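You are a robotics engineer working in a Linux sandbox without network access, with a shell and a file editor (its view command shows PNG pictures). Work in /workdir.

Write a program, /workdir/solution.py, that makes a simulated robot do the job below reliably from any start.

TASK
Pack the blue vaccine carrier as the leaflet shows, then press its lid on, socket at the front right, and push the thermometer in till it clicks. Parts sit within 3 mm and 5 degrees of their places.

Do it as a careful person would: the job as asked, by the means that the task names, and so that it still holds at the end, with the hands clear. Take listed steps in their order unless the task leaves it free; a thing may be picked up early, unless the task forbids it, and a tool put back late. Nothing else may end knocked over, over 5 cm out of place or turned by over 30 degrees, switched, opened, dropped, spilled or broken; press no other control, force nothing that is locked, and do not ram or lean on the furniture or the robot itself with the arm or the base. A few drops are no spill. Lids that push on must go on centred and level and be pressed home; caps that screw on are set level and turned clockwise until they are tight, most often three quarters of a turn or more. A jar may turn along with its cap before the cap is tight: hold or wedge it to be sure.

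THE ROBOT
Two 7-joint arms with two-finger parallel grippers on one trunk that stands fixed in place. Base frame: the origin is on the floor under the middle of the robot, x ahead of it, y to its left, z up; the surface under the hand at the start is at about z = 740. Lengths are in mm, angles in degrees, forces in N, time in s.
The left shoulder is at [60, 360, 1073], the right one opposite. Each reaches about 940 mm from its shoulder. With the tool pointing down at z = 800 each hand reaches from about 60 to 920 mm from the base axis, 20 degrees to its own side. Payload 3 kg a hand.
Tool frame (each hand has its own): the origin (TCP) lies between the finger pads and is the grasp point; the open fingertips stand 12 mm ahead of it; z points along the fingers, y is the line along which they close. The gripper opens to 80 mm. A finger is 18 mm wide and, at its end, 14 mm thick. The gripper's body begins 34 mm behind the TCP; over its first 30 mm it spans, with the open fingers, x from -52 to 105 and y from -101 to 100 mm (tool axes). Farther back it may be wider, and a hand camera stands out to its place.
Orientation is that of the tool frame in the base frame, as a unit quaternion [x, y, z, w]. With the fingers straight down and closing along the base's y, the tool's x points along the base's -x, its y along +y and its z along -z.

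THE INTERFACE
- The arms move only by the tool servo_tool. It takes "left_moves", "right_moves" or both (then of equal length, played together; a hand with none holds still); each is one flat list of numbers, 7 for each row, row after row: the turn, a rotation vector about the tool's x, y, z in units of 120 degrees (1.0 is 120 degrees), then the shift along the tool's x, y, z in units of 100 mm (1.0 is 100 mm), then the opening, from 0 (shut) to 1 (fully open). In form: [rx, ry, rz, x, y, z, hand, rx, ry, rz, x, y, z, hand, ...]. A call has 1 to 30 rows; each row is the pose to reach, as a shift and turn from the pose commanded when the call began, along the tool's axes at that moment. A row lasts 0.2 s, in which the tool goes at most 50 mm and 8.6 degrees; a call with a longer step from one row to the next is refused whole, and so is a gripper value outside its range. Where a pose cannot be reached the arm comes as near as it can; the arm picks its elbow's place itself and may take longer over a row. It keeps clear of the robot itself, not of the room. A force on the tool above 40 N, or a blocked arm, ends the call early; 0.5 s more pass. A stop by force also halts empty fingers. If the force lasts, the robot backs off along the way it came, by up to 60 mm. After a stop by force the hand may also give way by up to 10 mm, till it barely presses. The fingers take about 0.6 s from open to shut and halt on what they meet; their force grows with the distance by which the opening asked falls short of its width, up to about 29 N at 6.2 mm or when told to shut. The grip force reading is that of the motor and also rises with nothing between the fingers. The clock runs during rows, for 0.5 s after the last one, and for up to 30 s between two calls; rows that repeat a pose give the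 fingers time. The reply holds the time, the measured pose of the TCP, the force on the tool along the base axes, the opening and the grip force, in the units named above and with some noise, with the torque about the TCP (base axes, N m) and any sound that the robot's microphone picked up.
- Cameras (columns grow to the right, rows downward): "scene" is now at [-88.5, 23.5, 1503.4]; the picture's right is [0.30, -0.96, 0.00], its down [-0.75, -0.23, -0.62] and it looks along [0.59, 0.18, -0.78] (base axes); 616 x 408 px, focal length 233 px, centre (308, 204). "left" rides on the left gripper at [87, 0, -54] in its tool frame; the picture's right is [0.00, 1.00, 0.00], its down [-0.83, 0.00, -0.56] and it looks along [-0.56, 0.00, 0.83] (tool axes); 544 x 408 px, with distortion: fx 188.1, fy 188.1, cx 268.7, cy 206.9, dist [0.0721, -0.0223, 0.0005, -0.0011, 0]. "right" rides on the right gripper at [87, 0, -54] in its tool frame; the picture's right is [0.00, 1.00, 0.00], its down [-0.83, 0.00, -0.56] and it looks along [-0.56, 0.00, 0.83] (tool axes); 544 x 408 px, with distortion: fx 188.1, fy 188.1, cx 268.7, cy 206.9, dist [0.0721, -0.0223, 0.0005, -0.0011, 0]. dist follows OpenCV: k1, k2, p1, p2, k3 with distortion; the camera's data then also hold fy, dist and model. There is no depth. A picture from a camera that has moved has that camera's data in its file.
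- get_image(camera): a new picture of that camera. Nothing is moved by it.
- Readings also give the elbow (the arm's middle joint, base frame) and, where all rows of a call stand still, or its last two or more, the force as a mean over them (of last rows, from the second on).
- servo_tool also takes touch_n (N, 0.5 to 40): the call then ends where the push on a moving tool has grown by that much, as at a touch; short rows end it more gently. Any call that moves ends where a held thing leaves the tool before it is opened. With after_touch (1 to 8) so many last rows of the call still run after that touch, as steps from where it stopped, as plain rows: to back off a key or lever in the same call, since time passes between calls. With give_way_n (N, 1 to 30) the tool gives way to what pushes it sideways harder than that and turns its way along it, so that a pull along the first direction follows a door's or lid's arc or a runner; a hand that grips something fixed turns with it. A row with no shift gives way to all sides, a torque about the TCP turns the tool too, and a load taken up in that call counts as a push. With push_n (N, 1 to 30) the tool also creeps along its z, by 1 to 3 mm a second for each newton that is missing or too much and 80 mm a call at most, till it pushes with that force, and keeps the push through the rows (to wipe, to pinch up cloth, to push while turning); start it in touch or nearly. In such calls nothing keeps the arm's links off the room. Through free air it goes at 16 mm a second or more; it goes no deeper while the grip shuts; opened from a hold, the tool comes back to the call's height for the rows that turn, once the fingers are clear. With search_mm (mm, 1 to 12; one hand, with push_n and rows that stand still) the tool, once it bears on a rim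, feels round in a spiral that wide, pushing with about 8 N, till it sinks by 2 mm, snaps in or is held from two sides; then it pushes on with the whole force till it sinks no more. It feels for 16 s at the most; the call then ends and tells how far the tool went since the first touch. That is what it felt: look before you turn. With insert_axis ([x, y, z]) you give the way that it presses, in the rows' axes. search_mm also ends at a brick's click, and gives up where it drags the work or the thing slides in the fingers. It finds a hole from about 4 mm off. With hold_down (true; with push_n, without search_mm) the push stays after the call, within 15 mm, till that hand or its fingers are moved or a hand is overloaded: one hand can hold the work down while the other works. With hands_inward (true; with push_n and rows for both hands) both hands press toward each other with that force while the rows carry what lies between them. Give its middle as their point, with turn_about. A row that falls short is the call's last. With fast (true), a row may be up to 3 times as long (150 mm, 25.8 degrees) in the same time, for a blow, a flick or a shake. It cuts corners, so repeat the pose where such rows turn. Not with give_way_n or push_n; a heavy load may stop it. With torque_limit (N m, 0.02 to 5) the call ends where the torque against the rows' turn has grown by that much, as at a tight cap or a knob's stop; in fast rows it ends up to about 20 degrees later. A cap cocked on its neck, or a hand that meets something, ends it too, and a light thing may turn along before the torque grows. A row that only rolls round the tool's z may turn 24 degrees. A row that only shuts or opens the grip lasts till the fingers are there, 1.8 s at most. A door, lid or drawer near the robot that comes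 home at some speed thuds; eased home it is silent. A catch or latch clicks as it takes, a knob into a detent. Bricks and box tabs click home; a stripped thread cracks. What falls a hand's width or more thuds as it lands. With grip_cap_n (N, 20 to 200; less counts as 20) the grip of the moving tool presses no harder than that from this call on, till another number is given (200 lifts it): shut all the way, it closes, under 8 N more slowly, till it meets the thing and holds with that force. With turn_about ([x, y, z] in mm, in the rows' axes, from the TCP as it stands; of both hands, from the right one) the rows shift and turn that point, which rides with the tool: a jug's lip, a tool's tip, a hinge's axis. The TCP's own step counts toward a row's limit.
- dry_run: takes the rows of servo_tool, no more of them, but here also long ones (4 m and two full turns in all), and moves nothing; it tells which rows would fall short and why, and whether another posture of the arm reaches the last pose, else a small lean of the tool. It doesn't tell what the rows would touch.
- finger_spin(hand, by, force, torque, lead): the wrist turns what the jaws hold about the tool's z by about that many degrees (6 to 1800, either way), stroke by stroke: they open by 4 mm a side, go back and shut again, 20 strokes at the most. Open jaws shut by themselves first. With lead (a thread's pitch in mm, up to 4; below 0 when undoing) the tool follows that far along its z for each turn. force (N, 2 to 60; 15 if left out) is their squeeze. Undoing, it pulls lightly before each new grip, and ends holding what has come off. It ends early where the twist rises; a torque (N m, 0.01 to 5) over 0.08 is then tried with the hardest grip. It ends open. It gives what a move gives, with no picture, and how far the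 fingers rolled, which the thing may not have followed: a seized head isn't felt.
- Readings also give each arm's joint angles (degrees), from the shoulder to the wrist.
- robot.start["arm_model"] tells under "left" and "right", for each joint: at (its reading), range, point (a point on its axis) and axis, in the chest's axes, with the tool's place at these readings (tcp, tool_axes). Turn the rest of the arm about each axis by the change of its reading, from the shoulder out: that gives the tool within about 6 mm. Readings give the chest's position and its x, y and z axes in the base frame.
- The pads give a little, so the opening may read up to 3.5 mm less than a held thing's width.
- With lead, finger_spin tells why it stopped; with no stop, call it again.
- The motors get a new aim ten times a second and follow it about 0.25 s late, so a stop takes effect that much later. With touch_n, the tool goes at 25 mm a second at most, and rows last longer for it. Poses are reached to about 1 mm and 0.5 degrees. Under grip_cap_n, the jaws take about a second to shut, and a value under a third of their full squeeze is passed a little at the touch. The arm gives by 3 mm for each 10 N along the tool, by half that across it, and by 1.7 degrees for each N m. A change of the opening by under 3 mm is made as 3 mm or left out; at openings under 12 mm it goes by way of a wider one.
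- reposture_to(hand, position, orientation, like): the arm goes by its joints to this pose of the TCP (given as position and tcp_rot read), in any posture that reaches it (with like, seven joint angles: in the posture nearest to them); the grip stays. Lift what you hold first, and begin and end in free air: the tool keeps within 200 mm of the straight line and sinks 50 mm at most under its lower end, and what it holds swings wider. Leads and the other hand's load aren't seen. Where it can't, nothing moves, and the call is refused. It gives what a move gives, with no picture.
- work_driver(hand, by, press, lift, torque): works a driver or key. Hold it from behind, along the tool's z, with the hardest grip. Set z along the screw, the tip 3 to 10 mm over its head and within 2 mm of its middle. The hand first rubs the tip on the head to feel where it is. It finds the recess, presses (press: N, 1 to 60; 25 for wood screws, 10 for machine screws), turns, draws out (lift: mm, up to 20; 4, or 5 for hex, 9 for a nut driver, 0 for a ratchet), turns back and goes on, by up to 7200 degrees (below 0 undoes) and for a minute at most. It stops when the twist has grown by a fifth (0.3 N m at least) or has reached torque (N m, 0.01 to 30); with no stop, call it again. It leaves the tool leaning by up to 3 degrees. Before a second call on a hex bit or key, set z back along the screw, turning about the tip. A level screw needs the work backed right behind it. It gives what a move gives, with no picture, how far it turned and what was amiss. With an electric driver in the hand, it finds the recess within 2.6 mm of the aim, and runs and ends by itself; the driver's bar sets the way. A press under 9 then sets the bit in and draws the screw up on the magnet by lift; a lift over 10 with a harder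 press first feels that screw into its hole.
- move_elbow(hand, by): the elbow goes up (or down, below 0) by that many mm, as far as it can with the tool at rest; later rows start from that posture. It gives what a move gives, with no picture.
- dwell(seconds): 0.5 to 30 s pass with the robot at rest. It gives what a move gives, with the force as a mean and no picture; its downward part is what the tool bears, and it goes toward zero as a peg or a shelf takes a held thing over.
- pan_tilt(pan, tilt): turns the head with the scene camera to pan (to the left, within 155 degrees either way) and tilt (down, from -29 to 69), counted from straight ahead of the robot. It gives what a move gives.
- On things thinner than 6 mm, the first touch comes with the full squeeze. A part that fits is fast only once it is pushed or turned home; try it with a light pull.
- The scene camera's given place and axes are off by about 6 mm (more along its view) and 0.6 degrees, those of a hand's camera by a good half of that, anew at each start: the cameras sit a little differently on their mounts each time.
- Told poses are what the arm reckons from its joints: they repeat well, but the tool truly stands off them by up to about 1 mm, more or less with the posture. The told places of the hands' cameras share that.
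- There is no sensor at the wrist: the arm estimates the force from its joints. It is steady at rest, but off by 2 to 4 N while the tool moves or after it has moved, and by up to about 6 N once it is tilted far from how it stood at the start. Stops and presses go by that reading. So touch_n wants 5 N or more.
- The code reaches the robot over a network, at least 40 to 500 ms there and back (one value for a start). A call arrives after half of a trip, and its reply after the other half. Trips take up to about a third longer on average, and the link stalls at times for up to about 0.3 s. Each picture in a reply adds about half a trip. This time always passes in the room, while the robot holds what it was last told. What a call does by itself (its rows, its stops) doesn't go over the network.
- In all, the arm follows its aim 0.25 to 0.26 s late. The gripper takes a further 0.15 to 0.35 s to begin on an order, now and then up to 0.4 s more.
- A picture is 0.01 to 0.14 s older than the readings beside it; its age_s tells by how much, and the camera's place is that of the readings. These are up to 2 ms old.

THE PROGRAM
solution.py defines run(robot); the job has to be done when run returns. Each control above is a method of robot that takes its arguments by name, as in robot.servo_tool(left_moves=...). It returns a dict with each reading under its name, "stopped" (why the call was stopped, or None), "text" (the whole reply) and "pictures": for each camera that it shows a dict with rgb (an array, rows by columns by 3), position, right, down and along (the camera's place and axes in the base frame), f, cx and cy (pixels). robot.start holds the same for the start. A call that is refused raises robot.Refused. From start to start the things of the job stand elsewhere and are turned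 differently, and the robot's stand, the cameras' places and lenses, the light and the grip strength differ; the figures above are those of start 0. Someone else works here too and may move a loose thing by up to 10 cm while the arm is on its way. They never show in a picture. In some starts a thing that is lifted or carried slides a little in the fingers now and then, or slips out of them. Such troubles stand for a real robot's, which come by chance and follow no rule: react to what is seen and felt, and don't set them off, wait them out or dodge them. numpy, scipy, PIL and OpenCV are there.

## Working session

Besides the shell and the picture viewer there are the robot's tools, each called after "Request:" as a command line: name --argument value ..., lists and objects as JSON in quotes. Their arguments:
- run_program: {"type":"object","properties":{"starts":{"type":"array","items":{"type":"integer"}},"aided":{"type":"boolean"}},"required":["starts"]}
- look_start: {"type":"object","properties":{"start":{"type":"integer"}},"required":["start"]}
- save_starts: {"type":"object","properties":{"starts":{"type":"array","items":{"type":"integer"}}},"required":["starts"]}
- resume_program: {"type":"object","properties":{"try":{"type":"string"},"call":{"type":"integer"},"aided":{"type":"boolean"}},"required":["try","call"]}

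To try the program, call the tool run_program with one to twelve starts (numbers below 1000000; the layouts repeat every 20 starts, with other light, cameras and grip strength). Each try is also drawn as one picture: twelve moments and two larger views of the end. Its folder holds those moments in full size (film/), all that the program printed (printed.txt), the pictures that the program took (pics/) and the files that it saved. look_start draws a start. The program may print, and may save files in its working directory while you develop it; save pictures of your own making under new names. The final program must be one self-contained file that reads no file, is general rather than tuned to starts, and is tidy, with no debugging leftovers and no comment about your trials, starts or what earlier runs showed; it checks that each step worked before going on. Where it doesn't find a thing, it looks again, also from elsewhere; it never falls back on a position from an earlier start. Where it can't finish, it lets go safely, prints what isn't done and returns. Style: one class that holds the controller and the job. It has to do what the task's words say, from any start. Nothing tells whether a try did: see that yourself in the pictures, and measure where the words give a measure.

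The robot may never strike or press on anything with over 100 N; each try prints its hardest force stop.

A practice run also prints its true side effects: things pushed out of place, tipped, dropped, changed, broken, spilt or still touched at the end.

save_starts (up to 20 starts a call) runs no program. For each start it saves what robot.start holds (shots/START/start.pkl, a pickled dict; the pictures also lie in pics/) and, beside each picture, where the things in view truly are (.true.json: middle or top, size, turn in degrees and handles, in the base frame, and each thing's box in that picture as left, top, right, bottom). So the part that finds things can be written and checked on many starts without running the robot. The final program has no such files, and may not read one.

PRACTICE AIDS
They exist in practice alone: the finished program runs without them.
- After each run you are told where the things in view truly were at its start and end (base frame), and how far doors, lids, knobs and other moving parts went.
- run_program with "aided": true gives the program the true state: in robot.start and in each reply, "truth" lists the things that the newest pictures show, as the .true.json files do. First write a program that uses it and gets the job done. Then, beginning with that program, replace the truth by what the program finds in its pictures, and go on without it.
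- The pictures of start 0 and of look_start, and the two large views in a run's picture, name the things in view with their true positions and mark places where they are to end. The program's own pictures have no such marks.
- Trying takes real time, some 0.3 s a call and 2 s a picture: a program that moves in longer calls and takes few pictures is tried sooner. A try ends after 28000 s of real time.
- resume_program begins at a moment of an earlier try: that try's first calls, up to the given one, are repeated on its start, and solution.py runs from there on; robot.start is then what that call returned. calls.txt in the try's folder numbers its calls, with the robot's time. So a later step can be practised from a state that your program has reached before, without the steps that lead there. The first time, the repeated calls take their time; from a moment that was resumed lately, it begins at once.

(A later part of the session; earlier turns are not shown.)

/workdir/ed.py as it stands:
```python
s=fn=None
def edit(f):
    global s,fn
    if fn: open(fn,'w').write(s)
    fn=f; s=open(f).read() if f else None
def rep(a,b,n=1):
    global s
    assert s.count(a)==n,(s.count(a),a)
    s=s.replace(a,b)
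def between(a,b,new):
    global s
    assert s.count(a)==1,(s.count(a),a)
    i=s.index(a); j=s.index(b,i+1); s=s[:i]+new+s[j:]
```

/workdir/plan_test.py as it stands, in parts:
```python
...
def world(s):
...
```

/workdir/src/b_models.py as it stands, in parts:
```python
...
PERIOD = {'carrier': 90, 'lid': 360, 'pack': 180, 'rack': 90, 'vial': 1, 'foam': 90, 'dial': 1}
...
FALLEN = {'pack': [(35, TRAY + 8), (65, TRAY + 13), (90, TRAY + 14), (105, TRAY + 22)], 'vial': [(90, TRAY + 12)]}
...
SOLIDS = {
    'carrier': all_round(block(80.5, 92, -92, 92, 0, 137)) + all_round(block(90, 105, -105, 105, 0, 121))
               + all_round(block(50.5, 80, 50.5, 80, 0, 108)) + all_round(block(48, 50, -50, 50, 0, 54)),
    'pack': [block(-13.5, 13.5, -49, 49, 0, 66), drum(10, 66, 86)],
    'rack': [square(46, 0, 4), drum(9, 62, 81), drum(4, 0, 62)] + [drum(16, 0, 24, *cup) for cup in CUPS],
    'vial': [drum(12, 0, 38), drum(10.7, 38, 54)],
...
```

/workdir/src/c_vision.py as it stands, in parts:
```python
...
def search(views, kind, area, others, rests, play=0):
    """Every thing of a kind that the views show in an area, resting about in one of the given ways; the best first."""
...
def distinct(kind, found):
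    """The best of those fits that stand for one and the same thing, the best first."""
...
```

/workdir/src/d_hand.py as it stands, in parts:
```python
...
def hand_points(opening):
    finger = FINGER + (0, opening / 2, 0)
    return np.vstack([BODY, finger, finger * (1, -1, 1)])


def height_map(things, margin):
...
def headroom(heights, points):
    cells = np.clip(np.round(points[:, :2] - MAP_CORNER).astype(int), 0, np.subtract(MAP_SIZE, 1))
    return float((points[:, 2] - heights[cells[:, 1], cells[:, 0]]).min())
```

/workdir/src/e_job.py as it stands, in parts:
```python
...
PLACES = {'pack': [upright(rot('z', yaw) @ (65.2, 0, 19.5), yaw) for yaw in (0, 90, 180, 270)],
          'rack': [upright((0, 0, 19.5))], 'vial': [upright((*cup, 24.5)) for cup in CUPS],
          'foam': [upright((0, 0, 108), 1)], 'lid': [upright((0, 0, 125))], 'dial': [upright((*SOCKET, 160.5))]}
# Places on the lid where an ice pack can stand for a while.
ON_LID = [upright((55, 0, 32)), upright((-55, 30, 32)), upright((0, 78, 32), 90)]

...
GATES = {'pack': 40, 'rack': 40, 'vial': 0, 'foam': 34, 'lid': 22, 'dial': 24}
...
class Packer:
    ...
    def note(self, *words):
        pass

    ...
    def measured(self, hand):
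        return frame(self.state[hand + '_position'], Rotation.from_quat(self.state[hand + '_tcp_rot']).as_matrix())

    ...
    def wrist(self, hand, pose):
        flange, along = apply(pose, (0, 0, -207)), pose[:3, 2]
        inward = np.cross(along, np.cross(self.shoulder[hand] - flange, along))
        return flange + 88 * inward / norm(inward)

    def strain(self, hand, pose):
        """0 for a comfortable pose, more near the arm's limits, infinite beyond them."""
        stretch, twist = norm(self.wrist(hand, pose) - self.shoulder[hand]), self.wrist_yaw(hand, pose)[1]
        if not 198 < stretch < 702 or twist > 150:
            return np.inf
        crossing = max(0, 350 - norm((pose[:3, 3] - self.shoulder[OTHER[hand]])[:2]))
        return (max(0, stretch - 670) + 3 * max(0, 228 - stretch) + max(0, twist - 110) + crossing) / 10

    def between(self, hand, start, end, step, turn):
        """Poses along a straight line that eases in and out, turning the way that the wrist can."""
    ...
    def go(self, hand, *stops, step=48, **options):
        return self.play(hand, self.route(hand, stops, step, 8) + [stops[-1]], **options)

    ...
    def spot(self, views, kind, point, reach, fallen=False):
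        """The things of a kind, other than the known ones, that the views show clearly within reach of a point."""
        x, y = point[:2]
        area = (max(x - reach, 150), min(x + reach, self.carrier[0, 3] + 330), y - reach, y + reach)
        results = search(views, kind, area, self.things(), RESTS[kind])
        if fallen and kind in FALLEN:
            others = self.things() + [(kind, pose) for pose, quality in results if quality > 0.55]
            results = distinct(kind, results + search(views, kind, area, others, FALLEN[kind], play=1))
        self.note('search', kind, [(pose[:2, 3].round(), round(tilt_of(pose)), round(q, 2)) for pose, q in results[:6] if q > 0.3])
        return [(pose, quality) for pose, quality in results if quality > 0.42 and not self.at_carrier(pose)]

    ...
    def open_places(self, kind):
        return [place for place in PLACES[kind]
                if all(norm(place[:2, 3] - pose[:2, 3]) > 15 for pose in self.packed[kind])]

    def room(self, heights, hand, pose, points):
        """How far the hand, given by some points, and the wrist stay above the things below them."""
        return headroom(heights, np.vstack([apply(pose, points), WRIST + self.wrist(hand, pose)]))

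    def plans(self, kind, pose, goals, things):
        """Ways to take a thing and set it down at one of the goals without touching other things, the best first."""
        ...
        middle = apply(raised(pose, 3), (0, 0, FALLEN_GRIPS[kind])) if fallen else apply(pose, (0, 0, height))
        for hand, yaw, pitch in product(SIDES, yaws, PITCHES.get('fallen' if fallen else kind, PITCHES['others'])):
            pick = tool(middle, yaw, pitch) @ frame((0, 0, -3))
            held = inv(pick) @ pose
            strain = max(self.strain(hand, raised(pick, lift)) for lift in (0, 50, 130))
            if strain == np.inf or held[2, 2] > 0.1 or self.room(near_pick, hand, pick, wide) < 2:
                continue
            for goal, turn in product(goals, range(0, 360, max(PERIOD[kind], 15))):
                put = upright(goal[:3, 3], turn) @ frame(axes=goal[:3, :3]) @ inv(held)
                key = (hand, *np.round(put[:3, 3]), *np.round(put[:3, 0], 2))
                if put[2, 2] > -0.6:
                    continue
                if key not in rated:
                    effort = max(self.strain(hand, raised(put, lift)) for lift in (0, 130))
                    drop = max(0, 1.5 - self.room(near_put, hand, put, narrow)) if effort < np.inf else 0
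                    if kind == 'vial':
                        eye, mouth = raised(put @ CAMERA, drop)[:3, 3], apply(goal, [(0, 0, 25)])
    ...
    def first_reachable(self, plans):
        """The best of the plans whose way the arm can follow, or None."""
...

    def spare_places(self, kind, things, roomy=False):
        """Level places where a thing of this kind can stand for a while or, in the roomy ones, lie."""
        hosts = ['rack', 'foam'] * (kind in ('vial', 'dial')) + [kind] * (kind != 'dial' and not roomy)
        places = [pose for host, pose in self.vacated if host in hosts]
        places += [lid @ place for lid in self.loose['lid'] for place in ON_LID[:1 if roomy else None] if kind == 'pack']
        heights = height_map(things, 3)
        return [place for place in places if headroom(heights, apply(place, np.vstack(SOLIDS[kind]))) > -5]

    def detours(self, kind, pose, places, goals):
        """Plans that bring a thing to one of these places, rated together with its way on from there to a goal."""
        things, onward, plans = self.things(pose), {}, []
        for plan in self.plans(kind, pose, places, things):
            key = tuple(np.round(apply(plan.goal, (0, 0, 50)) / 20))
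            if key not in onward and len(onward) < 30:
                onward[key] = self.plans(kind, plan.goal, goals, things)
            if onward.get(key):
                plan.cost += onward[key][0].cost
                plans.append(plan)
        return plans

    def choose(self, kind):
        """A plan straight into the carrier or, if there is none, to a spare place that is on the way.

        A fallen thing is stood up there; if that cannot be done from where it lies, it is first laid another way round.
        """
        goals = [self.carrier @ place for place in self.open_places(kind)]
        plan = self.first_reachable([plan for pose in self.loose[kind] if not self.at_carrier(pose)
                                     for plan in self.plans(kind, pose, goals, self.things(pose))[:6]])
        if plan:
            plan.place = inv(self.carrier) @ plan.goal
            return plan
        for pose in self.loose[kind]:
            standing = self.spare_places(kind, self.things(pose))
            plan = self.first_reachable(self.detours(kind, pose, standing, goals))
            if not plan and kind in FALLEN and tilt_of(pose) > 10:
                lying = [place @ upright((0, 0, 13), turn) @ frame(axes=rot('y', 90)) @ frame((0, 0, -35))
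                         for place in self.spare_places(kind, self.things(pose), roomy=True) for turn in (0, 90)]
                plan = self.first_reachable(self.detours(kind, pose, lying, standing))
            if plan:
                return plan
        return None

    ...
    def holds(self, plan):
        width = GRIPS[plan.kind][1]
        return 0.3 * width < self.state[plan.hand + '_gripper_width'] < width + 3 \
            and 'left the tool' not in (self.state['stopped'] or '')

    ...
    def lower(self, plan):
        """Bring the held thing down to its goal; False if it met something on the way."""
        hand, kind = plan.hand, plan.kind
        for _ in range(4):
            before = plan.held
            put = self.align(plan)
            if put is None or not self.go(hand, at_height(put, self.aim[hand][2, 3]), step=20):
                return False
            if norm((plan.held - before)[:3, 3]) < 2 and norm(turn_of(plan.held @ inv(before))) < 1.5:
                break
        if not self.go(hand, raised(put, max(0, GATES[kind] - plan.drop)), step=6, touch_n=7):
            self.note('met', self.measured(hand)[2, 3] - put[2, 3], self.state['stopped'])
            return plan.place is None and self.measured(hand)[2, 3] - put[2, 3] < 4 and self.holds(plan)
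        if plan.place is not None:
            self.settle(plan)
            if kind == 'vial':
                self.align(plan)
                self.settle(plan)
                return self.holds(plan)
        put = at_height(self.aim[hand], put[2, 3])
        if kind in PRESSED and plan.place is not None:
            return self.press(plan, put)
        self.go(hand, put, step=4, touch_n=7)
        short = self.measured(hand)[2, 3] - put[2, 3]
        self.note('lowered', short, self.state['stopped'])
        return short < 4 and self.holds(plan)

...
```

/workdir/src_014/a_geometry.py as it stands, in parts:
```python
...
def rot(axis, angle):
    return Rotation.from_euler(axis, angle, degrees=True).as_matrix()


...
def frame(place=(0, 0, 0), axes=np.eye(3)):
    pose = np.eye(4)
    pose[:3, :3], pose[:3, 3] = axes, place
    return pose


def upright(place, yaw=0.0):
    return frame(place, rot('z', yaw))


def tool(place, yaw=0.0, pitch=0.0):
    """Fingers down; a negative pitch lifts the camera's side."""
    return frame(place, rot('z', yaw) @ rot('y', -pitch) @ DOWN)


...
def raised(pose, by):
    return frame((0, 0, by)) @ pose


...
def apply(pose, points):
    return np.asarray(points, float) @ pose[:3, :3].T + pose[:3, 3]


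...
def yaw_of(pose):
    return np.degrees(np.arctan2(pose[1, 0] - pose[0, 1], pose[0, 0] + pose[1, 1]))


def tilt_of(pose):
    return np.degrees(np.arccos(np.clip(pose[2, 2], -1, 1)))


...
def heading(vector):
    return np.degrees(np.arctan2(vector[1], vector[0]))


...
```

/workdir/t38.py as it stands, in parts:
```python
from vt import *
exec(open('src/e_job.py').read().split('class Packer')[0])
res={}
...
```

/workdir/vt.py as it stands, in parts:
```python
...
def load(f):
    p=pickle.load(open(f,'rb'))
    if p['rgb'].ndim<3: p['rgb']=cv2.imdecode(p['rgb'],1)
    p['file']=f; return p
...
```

```bash
cd /workdir; cut -c1-220 runs/016_start42/log.txt | head -70; cat plan_test.py; cat show.py
```

```text
[7] p1 carrier? 0.72 [589.7 130.6]
[22] p6 calibrated left 0.77 [-1.4 -2.9  4.7] [-0.2  0.4  0.1]
[48] p11 calibrated right 0.72 [-1.4 -0.4  0.5] [ 0.   0.4 -0. ]
[62] p13 search lid [(([586., 477.]), 0, 0.74), (([583., 439.]), 0, 0.36), (([588., 517.]), 0, 0.34)]
[62] p13 search pack [(([631., 324.]), 0, 0.79), (([503., 333.]), 0, 0.77), (([413., 540.]), 0, 0.76), (([412., 387.]), 0, 0.73)]
[62] p13 plan pack left 0.2 0.5 True [412.3 387.3 744. ]
[68] p14 above pack 0.71 err[-0.2 -0.4 -0.1] yaw -0.1 tilt 0/0
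[72] p15 close pack 0.46 err[-0.2 -0.3  0. ] yaw -0.1 tilt 0/0 [-0.3  0.8  0.6]
[74] p15 gripped 19.6
[83] p15 TIPPED -1
[83] p15 let go False TIPPED: the held thing left the tool
[94] p17 search pack [(([504., 332.]), 0, 0.73)]
[103] p19 there? pack 0.08 err[21.2 -0.2 35.7] yaw -0.2 tilt 16/81
[103] p19 there? pack 0.14 err[22.1  0.6 58. ] yaw 0.6 tilt 20/81
[103] p19 search pack [(([503., 333.]), 0, 0.78), (([437., 385.]), 81, 0.66)]
[139] p19 plan pack left 0.32 0.5 True [412.7 539.6 744.3]
[146] p20 above pack 0.66 err[ 0.5 -0.1  0.2] yaw -0.3 tilt 0/0
[150] p21 close pack 0.35 err[0.8 0.  0. ] yaw -0.2 tilt 0/0 [ 0.7 -0.5 -0.8]
[152] p21 gripped 19.6
[162] p22 held pack 0.48 err[-0.   0.5  0.4] yaw 0.1 tilt 1/0 [ 0.6 -0.1 -0.3] [ 0.1  0.7 -0.5]
[162] p22 follow carrier 0.81 [ 0.5  0.2 -0. ]
[168] p22 settle [-0.7  0.6 -0. ]
[170] p22 settle [-0.7  0.6 -0. ]
[171] p22 settle [ 0.6 -0.2 -0. ]
[172] p22 settle [-0.3 -0.4 -0. ]
[176] p22 lowered 0.27 None
[176] p22 let go True None
[182] p23 follow carrier 0.86 [-0.6 -0.8 -0. ]
[182] p23 check pack 0.62 err[-0.9 -0.5 -0.7] yaw -0.4 tilt 0/0 [ 0.  -0.8 -0.1] [-0.   0.   0.2]
[182] p23 check pack 0.0 err[-67.3  65.   -0.6] yaw 89.4 tilt 0/0 [ 0.   0.7 -0.1] [ 0. -0. -0.]
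[182] p23 check pack 0.0 err[-131.4    0.2   -0.6] yaw 0.6 tilt 0/0 [ 0.1 -0.9 -0.1] [-0.  -0.   1.2]
[182] p23 check pack 0.01 err[-64.9 -64.9  -0.5] yaw 89.2 tilt 0/0 [-0.5  0.8 -0. ] [ 0.   0.  -0.2]
[182] p23 plan pack left 0.94 0.5 True [503.3 332.8 744.2]
[188] p24 above pack 0.79 err[0.2 0.2 0.3] yaw 0.3 tilt 0/0
[192] p25 close pack 0.51 err[ 0.3 -0.1  0. ] yaw 0.2 tilt 0/0 [ 0.2 -0.7 -0.5]
[194] p25 gripped 19.6
   [196] EVENT None stopped in row 8 (left hand): the held thing left the tool; the commanded pose is now the measured one [503.4, 333.6, 892.0]
[196] p25 let go False stopped in row 8 (left hand): the held thing left the tool; 
[205] p27 search pack [(([505., 333.]), 0, 0.74), (([631., 324.]), 0, 0.69)]
[215] p29 there? pack 0.05 err[-3.8 -0.6 65.1] yaw 0.1 tilt 4/0
[215] p29 there? pack 0.08 err[-1.3 -1.3 74. ] yaw 0.3 tilt 2/0
[215] p29 search pack [(([505., 333.]), 0, 0.8), (([631., 325.]), 0, 0.78), (([438., 386.]), 84, 0.65), (([745., 277.]), 89, 0.31)]
[215] p29 plan pack left 0.93 0.5 True [631.2 324.6 743.9]
[249] p30 above pack 0.71 err[ 0.1  0.1 -0.2] yaw 0.2 tilt 0/0
[253] p31 close pack 0.51 err[ 0.1 -0.   0. ] yaw 0.0 tilt 0/0 [ 0.3 -0.3  0.1]
[255] p31 gripped 19.6
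[262] p32 held pack 0.41 err[ 0.  -0.6  0.2] yaw -0.0 tilt 1/0 [-0.2  0.2 -0.2] [-0.1  0.3 -0.5]
[262] p32 follow carrier 0.81 [ 0.6 -0.1 -0. ]
[269] p32 settle [ 0.1  0.5 -0. ]
[270] p32 settle [ 0.1  0.5 -0. ]
[271] p32 settle [ 0.1  0.5 -0. ]
[272] p32 settle [-0.7 -1.  -0. ]
[277] p32 lowered 1.25 None
[277] p32 let go True None
[282] p33 follow carrier 0.78 [-0.4  0.2  0. ]
[282] p33 check pack 0.0 err[-65.7  63.6  -0.6] yaw 88.8 tilt 0/0 [-1.5 -0.7 -0.1] [-0.   0.  -0.6]
[282] p33 check pack 0.01 err[-64.2  63.7  -0.6] yaw 89.4 tilt 0/0 [-0.9  0.7 -0.1] [-0.  0.  0.]
[282] p33 check pack 0.47 err[-0.1  0.3 -0.7] yaw -1.6 tilt 0/0 [-0.7 -0.6 -0.2] [-0.  0. -1.]
[282] p33 plan pack left 0.94 0.5 True [504.9 332.7 744.1]
[286] p34 above pack 0.79 err[0.  0.7 0.3] yaw -0.1 tilt 0/0
[290] p35 close pack 0.53 err[-0.1  0.4  0. ] yaw -0.1 tilt 0/0 [ 0.5 -0.6  0.1]
[292] p35 gripped 19.6
   [293] EVENT None stopped in row 4 (left hand): the held thing left the tool; the commanded pose is now the measured one [504.9, 333.2, 853.1]
[299] p35 TIPPED 1
[299] p35 let go False TIPPED: the held thing left the tool
[310] p37 search pack [(([505., 332.]), 0, 0.81)]
[319] p39 there? pack 0.23 err[-2.1 10.4 18.3] yaw 0.6 tilt 25/0
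[319] p39 there? pack 0.2 err[-3.4  9.6 32.4] yaw -0.4 tilt 22/0
[319] p39 search pack [(([505., 332.]), 0, 0.81), (([437., 386.]), 81, 0.69), (([430., 386.]), 94, 0.31), (([434., 386.]), 62, 0.31)]
[319] p39 plan pack left 0.94 0.5 True [504.8 332.4 743.8]
import sys,pickle,json,glob
src=''.join(open(f).read() for f in sorted(glob.glob('/workdir/src/*.py')) if 'z_dev' not in f); exec(src)
np.set_printoptions(precision=0,suppress=True,linewidth=200)
TN={'insulated carrier':'carrier','ice pack':'pack','vial rack':'rack','vaccine vial':'vial','foam pad':'foam','carrier lid':'lid','dial thermometer':'dial'}
class Fake:
    def __init__(s,st): s.start=st
def world(s):
    st=pickle.load(open(f'shots/{s}/start.pkl','rb')); P=Packer(Fake(st)); P.reachable=lambda *a:True; P.make_way_for=lambda h:None
    seen=[]
    for cam in ('scene','left','right'):
        j=json.load(open(f'shots/{s}/pics/000_{cam}.true.json')); j=j if isinstance(j,list) else j.get('things',j)
        for t in j:
            k=TN.get(t['name'])
            if k and not any(n==k and norm(np.subtract(c,t['centre']))<3 for n,c in seen):
                seen.append((k,t['centre'])); c=t['centre']
                if k=='carrier': P.carrier=upright((c[0],c[1],TABLE),wrap(t['yaw'],90))
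                else: P.loose[k].append(upright((c[0],c[1],TRAY),t['yaw']+90))
    return P
if __name__=='__main__':
  for s in map(int,sys.argv[1:]):
    P=world(s); out=[]
    for k in ['pack']*4+['rack']+['vial']*4+['foam','lid','dial']:
        for _ in range(3):
            if not P.loose[k]: out.append(k+'?'); break
            p=P.choose(k)
            if p is None: out.append(k+' NONE'); break
            P.loose[k]=[o for o in P.loose[k] if o is not p.pose]
            pick=p.pose@inv(p.held); put=p.goal@inv(p.held); other=P.shoulder['left' if p.hand=='right' else 'right']
            d=min(norm((x[:3,3]-other)[:2]) for x in (pick,put))
            out.append(f"{k[0]}{p.hand[0].upper()}{p.cost:.1f}"+(f"/t{tilt_of(pick@frame(axes=DOWN)):.0f}" if tilt_of(pick@frame(axes=DOWN))>1 else '')+(f"/d{p.drop:.0f}" if p.drop>1 and k!='vial' else '')+(f"/X{d:.0f}" if d<400 else '')+('' if p.place is not None else '>relay'))
            if p.place is None: P.loose[k].append(p.goal); continue
            P.packed[k].append(p.place)
            P.vacated.append((k,p.pose))
            break
    print(s,' '.join(out),flush=True)
# python3 show.py run_dir n1 n2 ... : pictures with the program's belief drawn in
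from vt import *
def one(f,sc=1.5):
    p=load(f); v=mk(p,p['mount']); items=list(p['things'])
    if 'plan' in p and p['tag'].endswith('align'): items=[(p['plan']['kind'],p['tcp']@p['plan']['held'])]+items
    im=v.rgb[:,:,::-1].astype(np.float32); im=(255*(im/np.percentile(im,99.5)).clip(0,1)**0.75).astype(np.uint8); im=cv2.resize(im,None,fx=sc,fy=sc,interpolation=cv2.INTER_CUBIC)
    cols=[(0,0,255),(0,255,0),(0,255,255),(255,0,255),(255,255,0),(0,128,255)]
    if not RAW:
      for k,T in items:
        P,n,num=trace(v,k,T,[o for o in items if o[1] is not T])
        if len(P):
          for u,i in zip(project(v,apply(T,P)),num): cv2.circle(im,tuple(int(round(x)) for x in ((u+.5)*sc-.5)),1,cols[i%6],-1)
    im=np.ascontiguousarray(im[::-1,::-1]); cv2.putText(im,os.path.basename(f)[:-4]+' '+p['hand'],(5,18),0,0.6,(255,255,255),2); return im
RAW='raw' in sys.argv; args=[a for a in sys.argv[1:] if a!='raw']
if __name__=='__main__':
    fs=[]; d=None
    for a in args:
        if a.isdigit(): fs+=glob.glob(f'{d}/p{int(a):03d}_*.pkl')
        else: d=a if '/' in a else 'runs/'+a
    tile([one(f,1.5 if len(fs)<5 else 1) for f in fs],2 if len(fs)<5 else 3)
```

```bash
cd /workdir && cut -c1-220 runs/016_start42/log.txt | sed -n '71,130p'; python3 show.py 016_start42 18 19 38 39
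```

```text
[353] p40 above pack 0.79 err[-0.   0.5  0.1] yaw 0.1 tilt 0/0
[357] p41 close pack 0.56 err[-0.   0.4  0. ] yaw 0.2 tilt 0/0 [0.4 0.2 0.3]
[359] p41 gripped 19.6
[365] p42 held pack 0.45 err[ 0.2 -0.6  0.3] yaw -0.7 tilt 0/0 [-0.6  0.2 -0.2] [-0.2  0.1 -0.1]
[365] p42 follow carrier 0.74 [-0.1  0.2 -0. ]
[372] p42 settle [-0.4  0.4 -0. ]
[373] p42 settle [-0.2  0.2 -0. ]
[377] p42 lowered 0.7 None
[377] p42 let go True None
[382] p43 follow carrier 0.83 [ 0.1 -0.1 -0. ]
[382] p43 check pack 0.63 err[ 0.6  1.  -0.6] yaw -0.8 tilt 0/0 [ 1.6 -0.1 -0. ] [-0.   0.2 -0.2]
[382] p43 check pack 0.01 err[-64.  -65.9  -0.6] yaw 89.8 tilt 0/0 [-0.2 -0.7 -0.1] [-0.   0.   0.3]
[390] p45 search pack [(([436., 385.]), 107, 0.44), (([945., 322.]), 90, 0.37), (([903.,  14.]), 100, 0.36), (([1009.,   -3.]), 90, 0.35), (([849., 239.]), 107, 0.34), (([1017.,  -14.]), 97, 0.34)]
[409] p47 search pack [(([437., 386.]), 83, 0.61), (([435., 389.]), 103, 0.39), (([493., 302.]), 86, 0.33)]
[426] p49 search pack [(([438., 385.]), 88, 0.51), (([933., 132.]), 62, 0.45), (([885., 172.]), 47, 0.44), (([599., 240.]), 90, 0.39), (([491., 302.]), 89, 0.38), (([435., 384.]), 108, 0.35)]
[444] p51 search pack [(([441., 384.]), 89, 0.42), (([885.,  25.]), 94, 0.41), (([946., 321.]), 90, 0.38), (([822., 141.]), 0, 0.37), (([951., 314.]), 94, 0.36), (([904., 313.]), 106, 0.35)]
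[463] p53 search pack [(([440., 380.]), 80, 0.56), (([965., 314.]), 106, 0.42), (([428., 395.]), 75, 0.39), (([1017.,  292.]), 87, 0.36), (([1025.,  290.]), 85, 0.34), (([1051.,  282.]), 103, 0.32)]
[483] p55 search pack [(([437., 386.]), 83, 0.62), (([435., 389.]), 104, 0.37), (([553., 181.]), 90, 0.35)]
[500] p57 search pack [(([437., 385.]), 85, 0.54), (([934., 132.]), 62, 0.43), (([599., 241.]), 91, 0.37), (([879., 172.]), 41, 0.34), (([566., 224.]), 87, 0.34), (([920., -49.]), 108, 0.34)]
[518] p59 search pack [(([438., 386.]), 85, 0.64), (([985.,  -2.]), 95, 0.48), (([973., 303.]), 106, 0.4), (([902.,  15.]), 100, 0.38), (([960., 281.]), 67, 0.36), (([849., 252.]), 108, 0.35)]
```

View /workdir/pics/m.png

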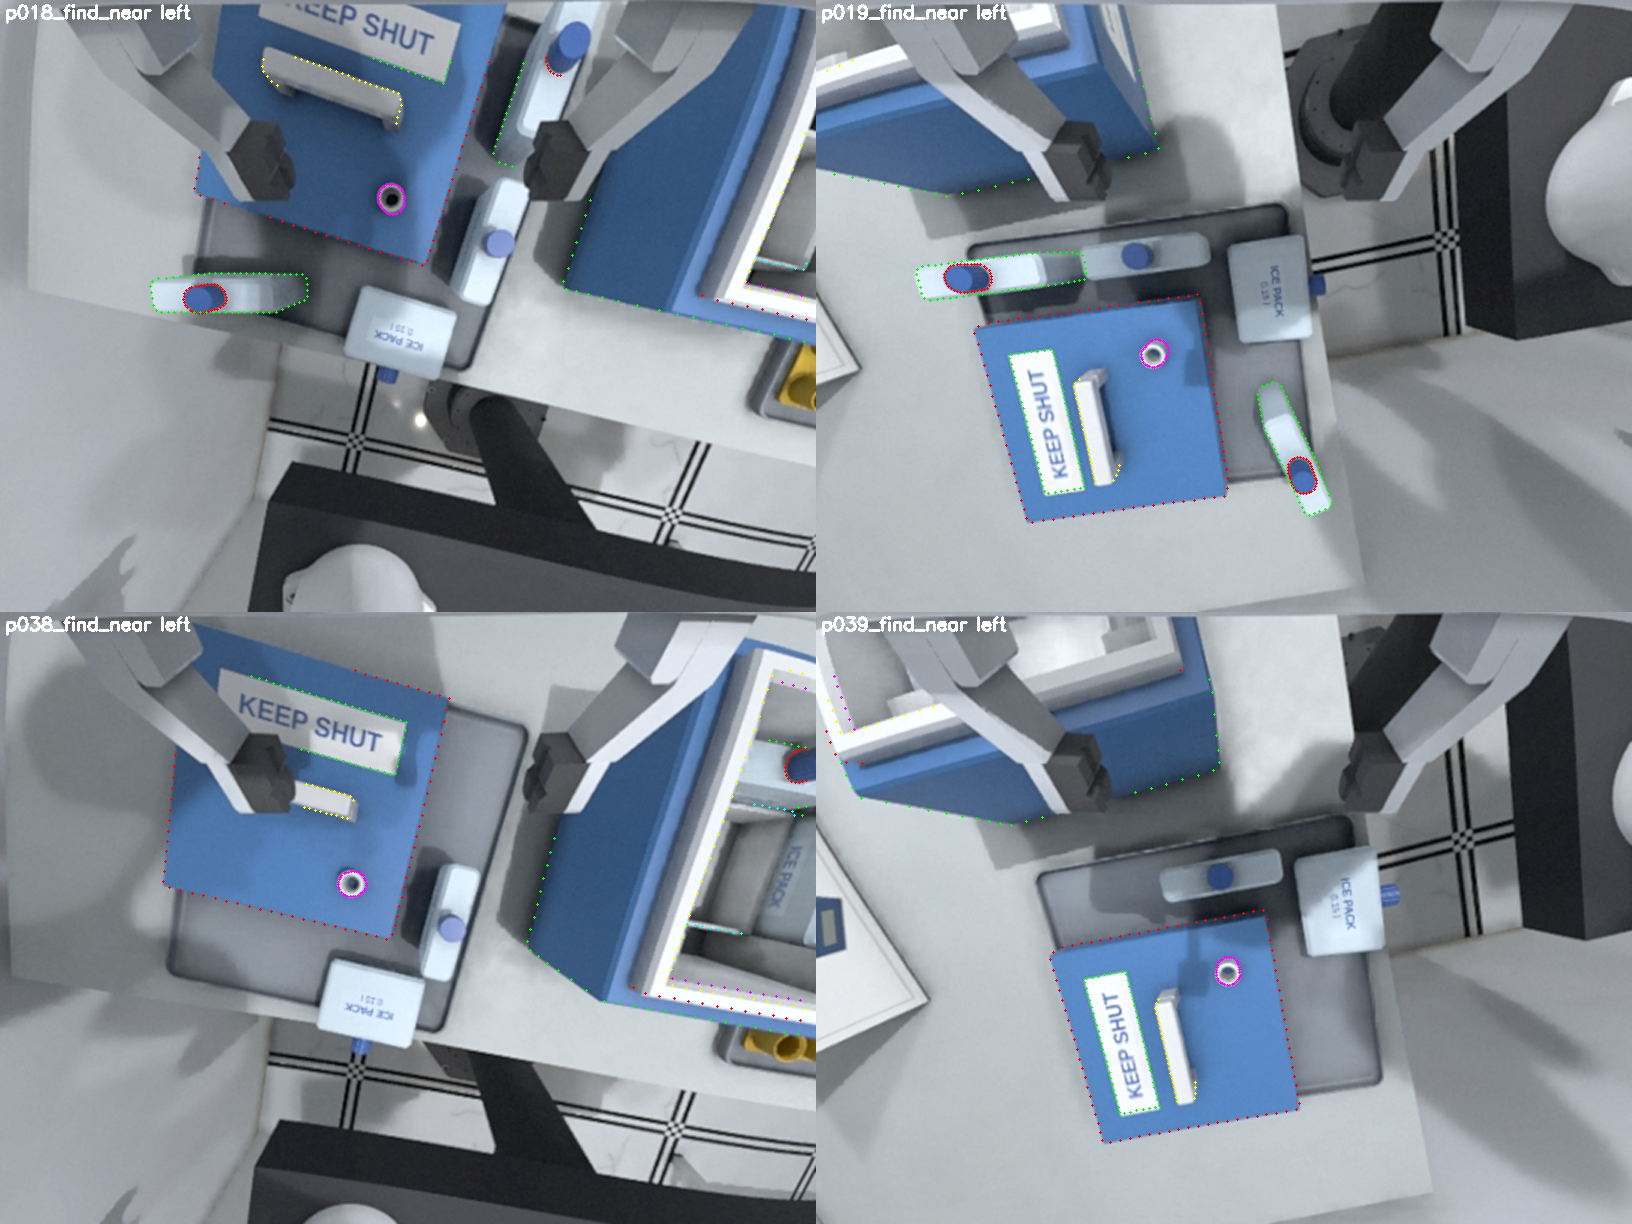

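```bash
cd /workdir && cat vt.py | head -40; cat > t46.py <<'E'
from plan_test import *
import time
p=pickle.load(open(glob.glob('runs/016_start42/p040_*.pkl')[0],'rb'))
P=world(2); P.carrier=p['carrier']
for k in P.loose: P.loose[k]=[]
P.loose['lid']=[T for k,T in p['things'] if k=='lid']
P.packed['pack']=list(PLACES['pack'][:3])
P.vacated=[('pack',upright((x,y,744),a)) for x,y,a in ((412,387,0),(413,540,15),(631,324,90),(504,332,90))]
print([ (k,T[:3,3],tilt_of(T),yaw_of(T)) for k,T in p['things']])
q=upright((437,386,760),180+10)@frame(axes=rot('y',83))
P.loose['pack']=[q]
print(apply(q,(0,0,83)))
things=P.things(q)
standing=P.spare_places('pack',things); print('standing',[s[:3,3] for s in standing])
roomy=P.spare_places('pack',things,True); print('roomy',[s[:3,3] for s in roomy])
near=height_map(things,5); middle=apply(raised(q,3),(0,0,83))
for yaw in heading(q[:3,2])+np.array([0,180]):
  for pitch in range(-50,21,5):
    pick=tool(middle,yaw,pitch)@frame((0,0,-3)); held=inv(pick)@q
    print(round(yaw),pitch,[round(P.strain('left',raised(pick,l)),1) for l in (0,50,130)],round(held[2,2],2),round(P.room(near,'left',pick,hand_points(44))), round(norm(P.wrist('left',pick)-P.shoulder['left'])))
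E
python3 t46.py
```

```text
# offline test helpers
import glob,pickle,os,time,sys
for f in ('a_geometry','b_models','c_vision'): exec(open(f'/workdir/src/{f}.py').read())
np.set_printoptions(precision=2,suppress=True,linewidth=170)
NAMES={'insulated carrier':'carrier','ice pack':'pack','vial rack':'rack','vaccine vial':'vial','foam pad':'foam','carrier lid':'lid','dial thermometer':'dial'}
def load(f):
    p=pickle.load(open(f,'rb'))
    if p['rgb'].ndim<3: p['rgb']=cv2.imdecode(p['rgb'],1)
    p['file']=f; return p
def truth(p):
    out=[]
    for t in p['truth']:
        if t['name'] in NAMES:
            k=NAMES[t['name']]; c=np.array(t['centre']); T=upright(c-[0,0,t['size'][2]/2],t['yaw']+90)
            if k=='carrier': T[2,3]=740
            elif t['tilt']<3: T[2,3]=t['foot_top_z'][0]
            out.append((k,T,t))
    return out
def mk(p,mount=np.eye(4)):
    v=make_view(p,mount,p['width']); v.rgb=p['rgb']; return v
def draw(v,items,sc=3,r=None,others=(),mask=False):
    im=v.rgb[:,:,::-1].astype(np.float32)
    if r is not None:
        k,T=items[0]; u=project(v,apply(T,np.concatenate([o[0] for o in OUTLINES[k]]).mean(0))).astype(int); x0,y0=np.clip(u-r,0,(544-2*r,408-2*r)); im=im[y0:y0+2*r,x0:x0+2*r]
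    else: x0=y0=0
    im=(255*(im/np.percentile(im,99.5)).clip(0,1)**0.75).astype(np.uint8); im=cv2.resize(im,None,fx=sc,fy=sc,interpolation=cv2.INTER_CUBIC)
    cols=[(0,0,255),(0,255,0),(0,255,255),(255,0,255),(255,255,0),(0,128,255)]
    for k,T in items:
        P,n,num=trace(v,k,T,others)
        for u,i in zip(project(v,apply(T,P)),num): cv2.circle(im,tuple(int(round(x)) for x in ((u-(x0,y0)+.5)*sc-.5)),1,cols[i%6],-1)
    if mask:
        c,_=cv2.findContours(v.free,cv2.RETR_LIST,cv2.CHAIN_APPROX_SIMPLE); cv2.polylines(im,[((a-(x0,y0))*sc).astype(np.int32) for a in c],True,(255,255,255),1)
    return np.ascontiguousarray(im[::-1,::-1])
def tile(ims,cols,out='/workdir/pics/m.png'):
    h=max(i.shape[0] for i in ims);w=max(i.shape[1] for i in ims)
    W=np.zeros((h*((len(ims)+cols-1)//cols),w*cols,3),np.uint8)
    for k,i in enumerate(ims): W[h*(k//cols):h*(k//cols)+i.shape[0],w*(k%cols):w*(k%cols)+i.shape[1]]=i
    cv2.imwrite(out,W)
RUNS=[f'runs/007_start{s}' for s in (0,2,3,4,5,6)]
def mounts(): return pickle.load(open('/workdir/mounts.pkl','rb'))
[('carrier', array([588., 132., 740.]), np.float64(8.537736462515939e-07), np.float64(0.3968049870031961)), ('pack', array([505., 332., 744.]), np.float64(8.537736462515939e-07), np.float64(86.02802879937079)), ('pack', array([437., 386., 757.]), np.float64(80.95433420414138), np.float64(177.6081173844186)), ('lid', array([586., 477., 744.]), np.float64(0.0), np.float64(-3.8269198694514053)), ('pack', array([653., 132., 759.]), np.float64(0.05644419569329587), np.float64(0.5530437098222551)), ('pack', array([588.,  67., 759.]), np.float64(0.041468064524041316), np.float64(-90.57335721950592))]
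[356. 372. 770.]
standing [array([412., 387., 744.]), array([413., 540., 744.]), array([631., 324., 744.]), array([504., 332., 744.]), array([640., 473., 776.]), array([533., 510., 776.]), array([591., 555., 776.])]
roomy [array([640., 473., 776.])]
-170 -50 [np.float64(7.2), inf, inf] -0.84 16 210
-170 -45 [np.float64(5.7), inf, inf] -0.79 16 215
-170 -40 [np.float64(6.7), inf, inf] -0.73 16 212
-170 -35 [np.float64(8.9), inf, inf] -0.67 17 204
-170 -30 [inf, inf, inf] -0.6 17 198
-170 -25 [inf, inf, inf] -0.53 17 194
-170 -20 [inf, inf, inf] -0.45 18 194
-170 -15 [inf, inf, inf] -0.37 18 197
-170 -10 [np.float64(8.9), inf, inf] -0.29 19 204
-170 -5 [np.float64(5.9), inf, inf] -0.21 19 214
-170 0 [np.float64(2.1), np.float64(6.6), np.float64(6.6)] -0.12 20 227
-170 5 [np.float64(1.7), np.float64(1.7), np.float64(1.7)] -0.03 19 241
-170 10 [np.float64(1.7), np.float64(1.7), np.float64(1.7)] 0.05 19 258
-170 15 [np.float64(1.7), np.float64(1.7), np.float64(1.7)] 0.14 14 275
-170 20 [np.float64(1.7), np.float64(1.7), np.float64(1.7)] 0.22 3 294
10 -50 [0.0, 0.0, 0.0] 0.68 16 411
10 -45 [0.0, 0.0, 0.0] 0.62 16 392
10 -40 [0.0, 0.0, 0.0] 0.54 16 372
10 -35 [0.0, 0.0, 0.0] 0.47 17 352
10 -30 [0.0, 0.0, 0.0] 0.39 17 332
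10 -25 [0.0, 0.0, 0.0] 0.31 17 313
10 -20 [0.0, 0.0, 0.0] 0.22 18 294
10 -15 [0.0, 0.0, 0.0] 0.14 18 275
10 -10 [0.0, 0.0, 0.0] 0.05 19 258
10 -5 [0.0, 0.0, 0.0] -0.03 19 241
10 0 [np.float64(0.4), np.float64(4.9), np.float64(4.8)] -0.12 20 227
10 5 [np.float64(4.2), inf, inf] -0.21 19 214
10 10 [np.float64(7.1), inf, inf] -0.29 19 204
10 15 [inf, inf, inf] -0.37 18 197
10 20 [inf, inf, inf] -0.45 18 194
```

```bash
cd /workdir && cat >> t46.py <<'E'
goals=[P.carrier@pl for pl in P.open_places('pack')]
lying = [place @ upright((0, 0, 13), turn) @ frame(axes=rot('y', 90)) @ frame((0, 0, -35)) for place in roomy for turn in (0, 90)]
pl=P.plans('pack',q,lying,things); print(len(pl))
for p in pl[:8]: 
    on=P.plans('pack',p.goal,standing,things)
    print(p.hand,round(p.cost,1),p.goal[:3,3],p.goal[:3,2],len(on), on and (round(on[0].cost,1),on[0].goal[:3,3]))
print(P.choose('pack'))
E
python3 t46.py | tail -12
```

```text
left 4.5 [605. 475. 789.] [ 1. -0.  0.] 0 []
left 4.5 [605. 475. 789.] [ 1. -0.  0.] 0 []
namespace(cost=np.float64(19.03190712191181), kind='pack', hand='right', pose=array([[ -0.,   0.,  -1., 437.],
       [ -0.,  -1.,  -0., 386.],
       [ -1.,   0.,   0., 760.],
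       [  0.,   0.,   0.,   1.]]), held=array([[-1.,  0., -1., 43.],
       [ 0.,  1.,  0., -0.],
       [ 1.,  0., -1., 75.],
       [ 0.,  0.,  0.,  1.]]), goal=array([[  1.,  -0.,  -0., 412.],
       [ -0.,   1.,  -0., 387.],
       [  0.,   0.,   1., 744.],
       [  0.,   0.,   0.,   1.]]), drop=0, place=None)
```

```bash
cd /workdir && python3 - <<'E'
from ed import *
edit('src/e_job.py')
rep("ON_LID = [upright((55, 0, 32))","ON_LID = [upright((60, 0, 32))")
edit(None)
E
cat > t46.py <<'E'
from plan_test import *
import time
p=pickle.load(open(glob.glob('runs/016_start42/p040_*.pkl')[0],'rb'))
P=world(2); P.carrier=p['carrier']
for k in P.loose: P.loose[k]=[]
P.loose['lid']=[T for k,T in p['things'] if k=='lid']
P.packed['pack']=list(PLACES['pack'][:3])
P.vacated=[('pack',upright((x,y,744),a)) for x,y,a in ((412,387,0),(413,540,15),(631,324,90),(504,332,86))]
q=[T for k,T in p['things'] if k=='pack' and tilt_of(T)>10][0]
P.loose['pack']=[q]
print(apply(q,(0,0,83)),q)
things=P.things(q)
standing=P.spare_places('pack',things); print('standing',[s[:3,3] for s in standing])
roomy=P.spare_places('pack',things,True); print('roomy',[s[:3,3] for s in roomy])
goals=[P.carrier@pl for pl in P.open_places('pack')]
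print('stand',len(P.plans('pack',q,standing,things)))
lying = [place @ upright((0, 0, 13), turn) @ frame(axes=rot('y', 90)) @ frame((0, 0, -35)) for place in roomy for turn in (0, 90)]
pl=P.plans('pack',q,lying,things); print(len(pl))
for p in pl: 
    on=P.plans('pack',p.goal,standing,things)
    print(p.hand,round(p.cost,1),p.goal[:3,3],p.goal[:3,2],len(on), on and (round(on[0].cost,1),on[0].goal[:3,3]))
print(P.choose('pack'))
E
python3 t46.py
```

```text
[356. 391. 770.] [[ -0.  -0.  -1. 437.]
 [ -0.  -1.   0. 386.]
 [ -1.   0.   0. 757.]
 [  0.   0.   0.   1.]]
standing [array([412., 387., 744.]), array([413., 540., 744.]), array([631., 324., 744.]), array([504., 332., 744.]), array([645., 473., 776.]), array([533., 510., 776.]), array([591., 555., 776.])]
roomy [array([645., 473., 776.])]
stand 0
18
left 0.2 [610. 475. 789.] [-1.  0.  0.] 0 []
left 0.4 [610. 475. 789.] [-1.  0.  0.] 0 []
left 1.5 [643. 438. 789.] [0. 1. 0.] 0 []
left 1.8 [643. 438. 789.] [0. 1. 0.] 0 []
left 5.3 [610. 475. 789.] [-1.  0.  0.] 0 []
left 5.8 [643. 438. 789.] [-0. -1.  0.] 0 []
left 6.0 [643. 438. 789.] [-0. -1.  0.] 0 []
left 6.4 [610. 475. 789.] [ 1. -0.  0.] 0 []
left 6.6 [610. 475. 789.] [ 1. -0.  0.] 0 []
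left 6.7 [643. 438. 789.] [0. 1. 0.] 0 []
left 6.8 [610. 475. 789.] [ 1. -0.  0.] 0 []
left 7.0 [610. 475. 789.] [ 1. -0.  0.] 0 []
left 8.3 [643. 438. 789.] [0. 1. 0.] 0 []
left 8.5 [643. 438. 789.] [0. 1. 0.] 0 []
left 10.9 [643. 438. 789.] [-0. -1.  0.] 0 []
left 11.6 [610. 475. 789.] [ 1. -0.  0.] 0 []
left 12.0 [610. 475. 789.] [ 1. -0.  0.] 0 []
left 13.5 [643. 438. 789.] [0. 1. 0.] 0 []
None
```

```bash
cd /workdir && python3 - <<'E'
from ed import *
edit('src/e_job.py')
rep("put = upright(goal[:3, 3], turn) @ frame(axes=goal[:3, :3]) @ inv(held)","put = goal @ upright((0, 0, 0), turn) @ inv(held)")
between("    def spare_places(","    def detours(",'''    def spare_places(self, kind, things, lying=False):
        """Poses in which a thing of this kind can stand or lie for a while; what rolls needs a wide place."""
        hosts = ['rack', 'foam'] * (PERIOD[kind] == 1) + [kind] * (PERIOD[kind] > 1 or kind == 'vial' and not lying)
        places = [pose for host, pose in self.vacated if host in hosts]
        if lying:
            places = [place @ upright((0, 0, 13), turn) @ frame((-35, 0, 0), rot('y', 90))
                      for place in places for turn in range(0, 360, 45)]
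        elif kind == 'pack':
            places += [lid @ place for lid in self.loose['lid'] for place in ON_LID]
        heights = height_map(things, 3)
        return [place for place in places if headroom(heights, apply(place, np.vstack(SOLIDS[kind]))) > -5]

''')
between("                lying = [place @","                plan = self.first_reachable(self.detours(kind, pose, lying",'''                lying = self.spare_places(kind, self.things(pose), lying=True)
''')
rep("""        if not self.go(hand, raised(put, max(0, GATES[kind] - plan.drop)), step=6, touch_n=7):
            self.note('met', self.measured(hand)[2, 3] - put[2, 3], self.state['stopped'])
            return plan.place is None and self.measured(hand)[2, 3] - put[2, 3] < 4 and self.holds(plan)
""","""        near_enough = 4 if tilt_of(plan.goal) < 10 else 12
        if not self.go(hand, raised(put, max(0, GATES[kind] - plan.drop)), step=6, touch_n=7):
            self.note('met', self.measured(hand)[2, 3] - put[2, 3], self.state['stopped'])
            return plan.place is None and self.measured(hand)[2, 3] - put[2, 3] < near_enough and self.holds(plan)
""")
rep("return short < 4 and self.holds(plan)","return short < near_enough and self.holds(plan)")
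rep("""            results = distinct(kind, results + search(views, kind, area, others, FALLEN[kind], play=1))
""","""            area = (area[0], max(area[0] + 50, min(area[1], self.carrier[0, 3] + 200)), *area[2:])
            results = distinct(kind, results + search(views, kind, area, others, FALLEN[kind], play=1))
""")
edit(None)
E
sed -i 's/^roomy=.*$//; s/^lying = .*$/lying=P.spare_places("pack",things,True); print(len(lying))/; s/^for p in pl: /for p in pl[:25]:/' t46.py; python3 t46.py; (python3 t44.py pack > o1.txt &  python3 t44.py vial > o2.txt; wait); cat o1.txt; tail -1 o2.txt
```

```text
[356. 391. 770.] [[ -0.  -0.  -1. 437.]
 [ -0.  -1.   0. 386.]
 [ -1.   0.   0. 757.]
 [  0.   0.   0.   1.]]
standing [array([412., 387., 744.]), array([413., 540., 744.]), array([631., 324., 744.]), array([504., 332., 744.]), array([645., 473., 776.]), array([533., 510., 776.]), array([591., 555., 776.])]
stand 0
18
64
left 0.4 [447. 549. 757.] [-1. -0.  0.] 0 []
left 0.6 [443. 522. 757.] [-1.  1.  0.] 0 []
left 0.6 [447. 549. 757.] [-1. -0.  0.] 0 []
left 0.8 [443. 522. 757.] [-1.  1.  0.] 0 []
left 0.8 [437. 362. 757.] [-1.  1.  0.] 0 []
left 0.9 [437. 412. 757.] [-1. -1.  0.] 3 (np.float64(16.4), array([412., 387., 744.]))
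left 1.1 [430. 570. 757.] [-0. -1.  0.] 0 []
left 1.3 [422. 506. 757.] [-0.  1.  0.] 20 (np.float64(5.1), array([591., 555., 776.]))
left 1.3 [430. 570. 757.] [-0. -1.  0.] 0 []
left 1.5 [422. 506. 757.] [-0.  1.  0.] 20 (np.float64(5.1), array([591., 555., 776.]))
left 1.5 [412. 352. 757.] [0. 1. 0.] 0 []
left 1.7 [412. 352. 757.] [0. 1. 0.] 0 []
left 1.9 [396. 510. 757.] [0. 1. 0.] 0 []
left 2.1 [437. 362. 757.] [-1.  1.  0.] 0 []
left 2.1 [437. 412. 757.] [-1. -1.  0.] 3 (np.float64(16.4), array([412., 387., 744.]))
left 2.1 [447. 387. 757.] [-1.  0.  0.] 3 (np.float64(19.4), array([412., 387., 744.]))
left 2.2 [396. 510. 757.] [0. 1. 0.] 0 []
left 3.8 [404. 574. 757.] [ 0. -1.  0.] 0 []
left 4.0 [404. 574. 757.] [ 0. -1.  0.] 0 []
left 4.4 [412. 422. 757.] [-0. -1.  0.] 0 []
left 4.6 [412. 422. 757.] [-0. -1.  0.] 0 []
left 5.5 [437. 412. 757.] [-1. -1.  0.] 3 (np.float64(16.4), array([412., 387., 744.]))
left 5.6 [430. 570. 757.] [-0. -1.  0.] 0 []
left 5.6 [447. 549. 757.] [-1. -0.  0.] 0 []
left 5.7 [377. 387. 757.] [ 1. -0.  0.] 0 []
namespace(cost=np.float64(6.351999144097616), kind='pack', hand='left', pose=array([[ -0.,  -0.,  -1., 437.],
       [ -0.,  -1.,   0., 386.],
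       [ -1.,   0.,   0., 757.],
       [  0.,   0.,   0.,   1.]]), held=array([[ -0.,   0.,   1., -84.],
       [ -0.,  -1.,   0.,   0.],
       [  1.,  -0.,   0.,   5.],
       [  0.,   0.,   0.,   1.]]), goal=array([[ -0.,  -1.,  -0., 422.],
       [  0.,  -0.,   1., 506.],
       [ -1.,   0.,   0., 757.],
       [  0.,   0.,   0.,   1.]]), drop=0, place=None)
0 [90>-163 r30 45/45 0s] [100>-176 NONE 0s] [40>94 l4 20/20 direct 0s] [60>114 l5 15/45 0s]
1 [60>10 l3 50/10 direct 0s] [60>-5 l2 50/10 direct 0s] [40>87 l4 45/5 direct 0s] [60>99 l6 15/45 0s]
2 [60>21 l4 50/10 direct 0s] [60>-18 l4 30/30 0s] [90>-98 NONE 0s] [40>78 l4 40/0 direct 0s]
3 [90>170 l5 0/0 lie 0s] [90>175 l5 0/0 lie 0s] [60>-92 l9 30/0 lie 0s] [40>88 l4 40/0 direct 0s]
4 [90>176 l5 0/0 lie 0s] [90>159 NONE 0s] [40>75 l1 40/0 direct 0s] [90>-98 NONE 0s]
5 [90>180 l12 5/5 lie 0s] [100>-166 NONE 0s] [60>86 NONE 0s] [60>119 l5 15/45 0s]
6 [90>166 NONE 0s] [90>155 r64 0/0 lie 0s] [60>-100 l11 30/0 lie 0s] [60>-105 NONE 0s]
7 [90>-159 l6 0/0 lie 1s] [100>176 NONE 0s] [60>86 l7 45/15 direct 0s] [90>-93 NONE 0s]
8 [90>179 NONE 0s] [60>167 r20 50/10 direct 0s] [40>97 l4 20/20 direct 0s] [60>91 l5 20/40 0s]
9 [90>-172 l6 0/0 lie 0s] [100>-151 NONE 0s] [60>83 l7 45/15 direct 0s] [60>93 l5 15/45 0s]
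10 [100>-172 NONE 0s] [90>-166 r16 50/40 0s] [60>78 NONE 0s] [60>81 l4 45/15 direct 0s]
11 [100>173 NONE 0s] [90>150 NONE 0s] [90>-110 NONE 0s] [40>65 l1 45/5 direct 0s]
12 [90>-173 r26 50/40 0s] [90>-167 r21 50/40 0s] [60>107 NONE 0s] [60>-96 l12 30/0 lie 0s]
13 [90>176 NONE 0s] [90>-162 r36 50/40 0s] [40>108 l4 20/20 direct 0s] [40>96 l4 20/20 direct 0s]
14 [90>-173 NONE 0s] [60>-11 l4 15/45 0s] [60>107 NONE 0s] [40>86 l4 45/5 direct 0s]
15 [100>-147 NONE 0s] [60>17 l4 45/15 direct 0s] [100>-79 NONE 0s] [90>-72 NONE 0s]
16 [90>-173 l6 0/0 lie 0s] [60>-167 r20 40/20 direct 0s] [40>97 l4 40/0 direct 0s] [40>108 l4 20/20 direct 0s]
17 [60>164 l5 20/40 0s] [90>171 l12 5/5 lie 0s] [40>77 l2 40/0 direct 0s] [40>65 l1 40/0 direct 0s]
18 [90>-179 l6 5/5 lie 0s] [60>-169 l6 30/0 lie 0s] [60>77 l7 45/15 direct 0s] [60>94 l9 40/20 direct 0s]
19 [60>-10 l9 35/25 direct 0s] [60>-180 r31 50/10 direct 0s] [60>84 NONE 0s] [60>99 l6 15/45 0s]
[55, 80]
[66, 80]
```

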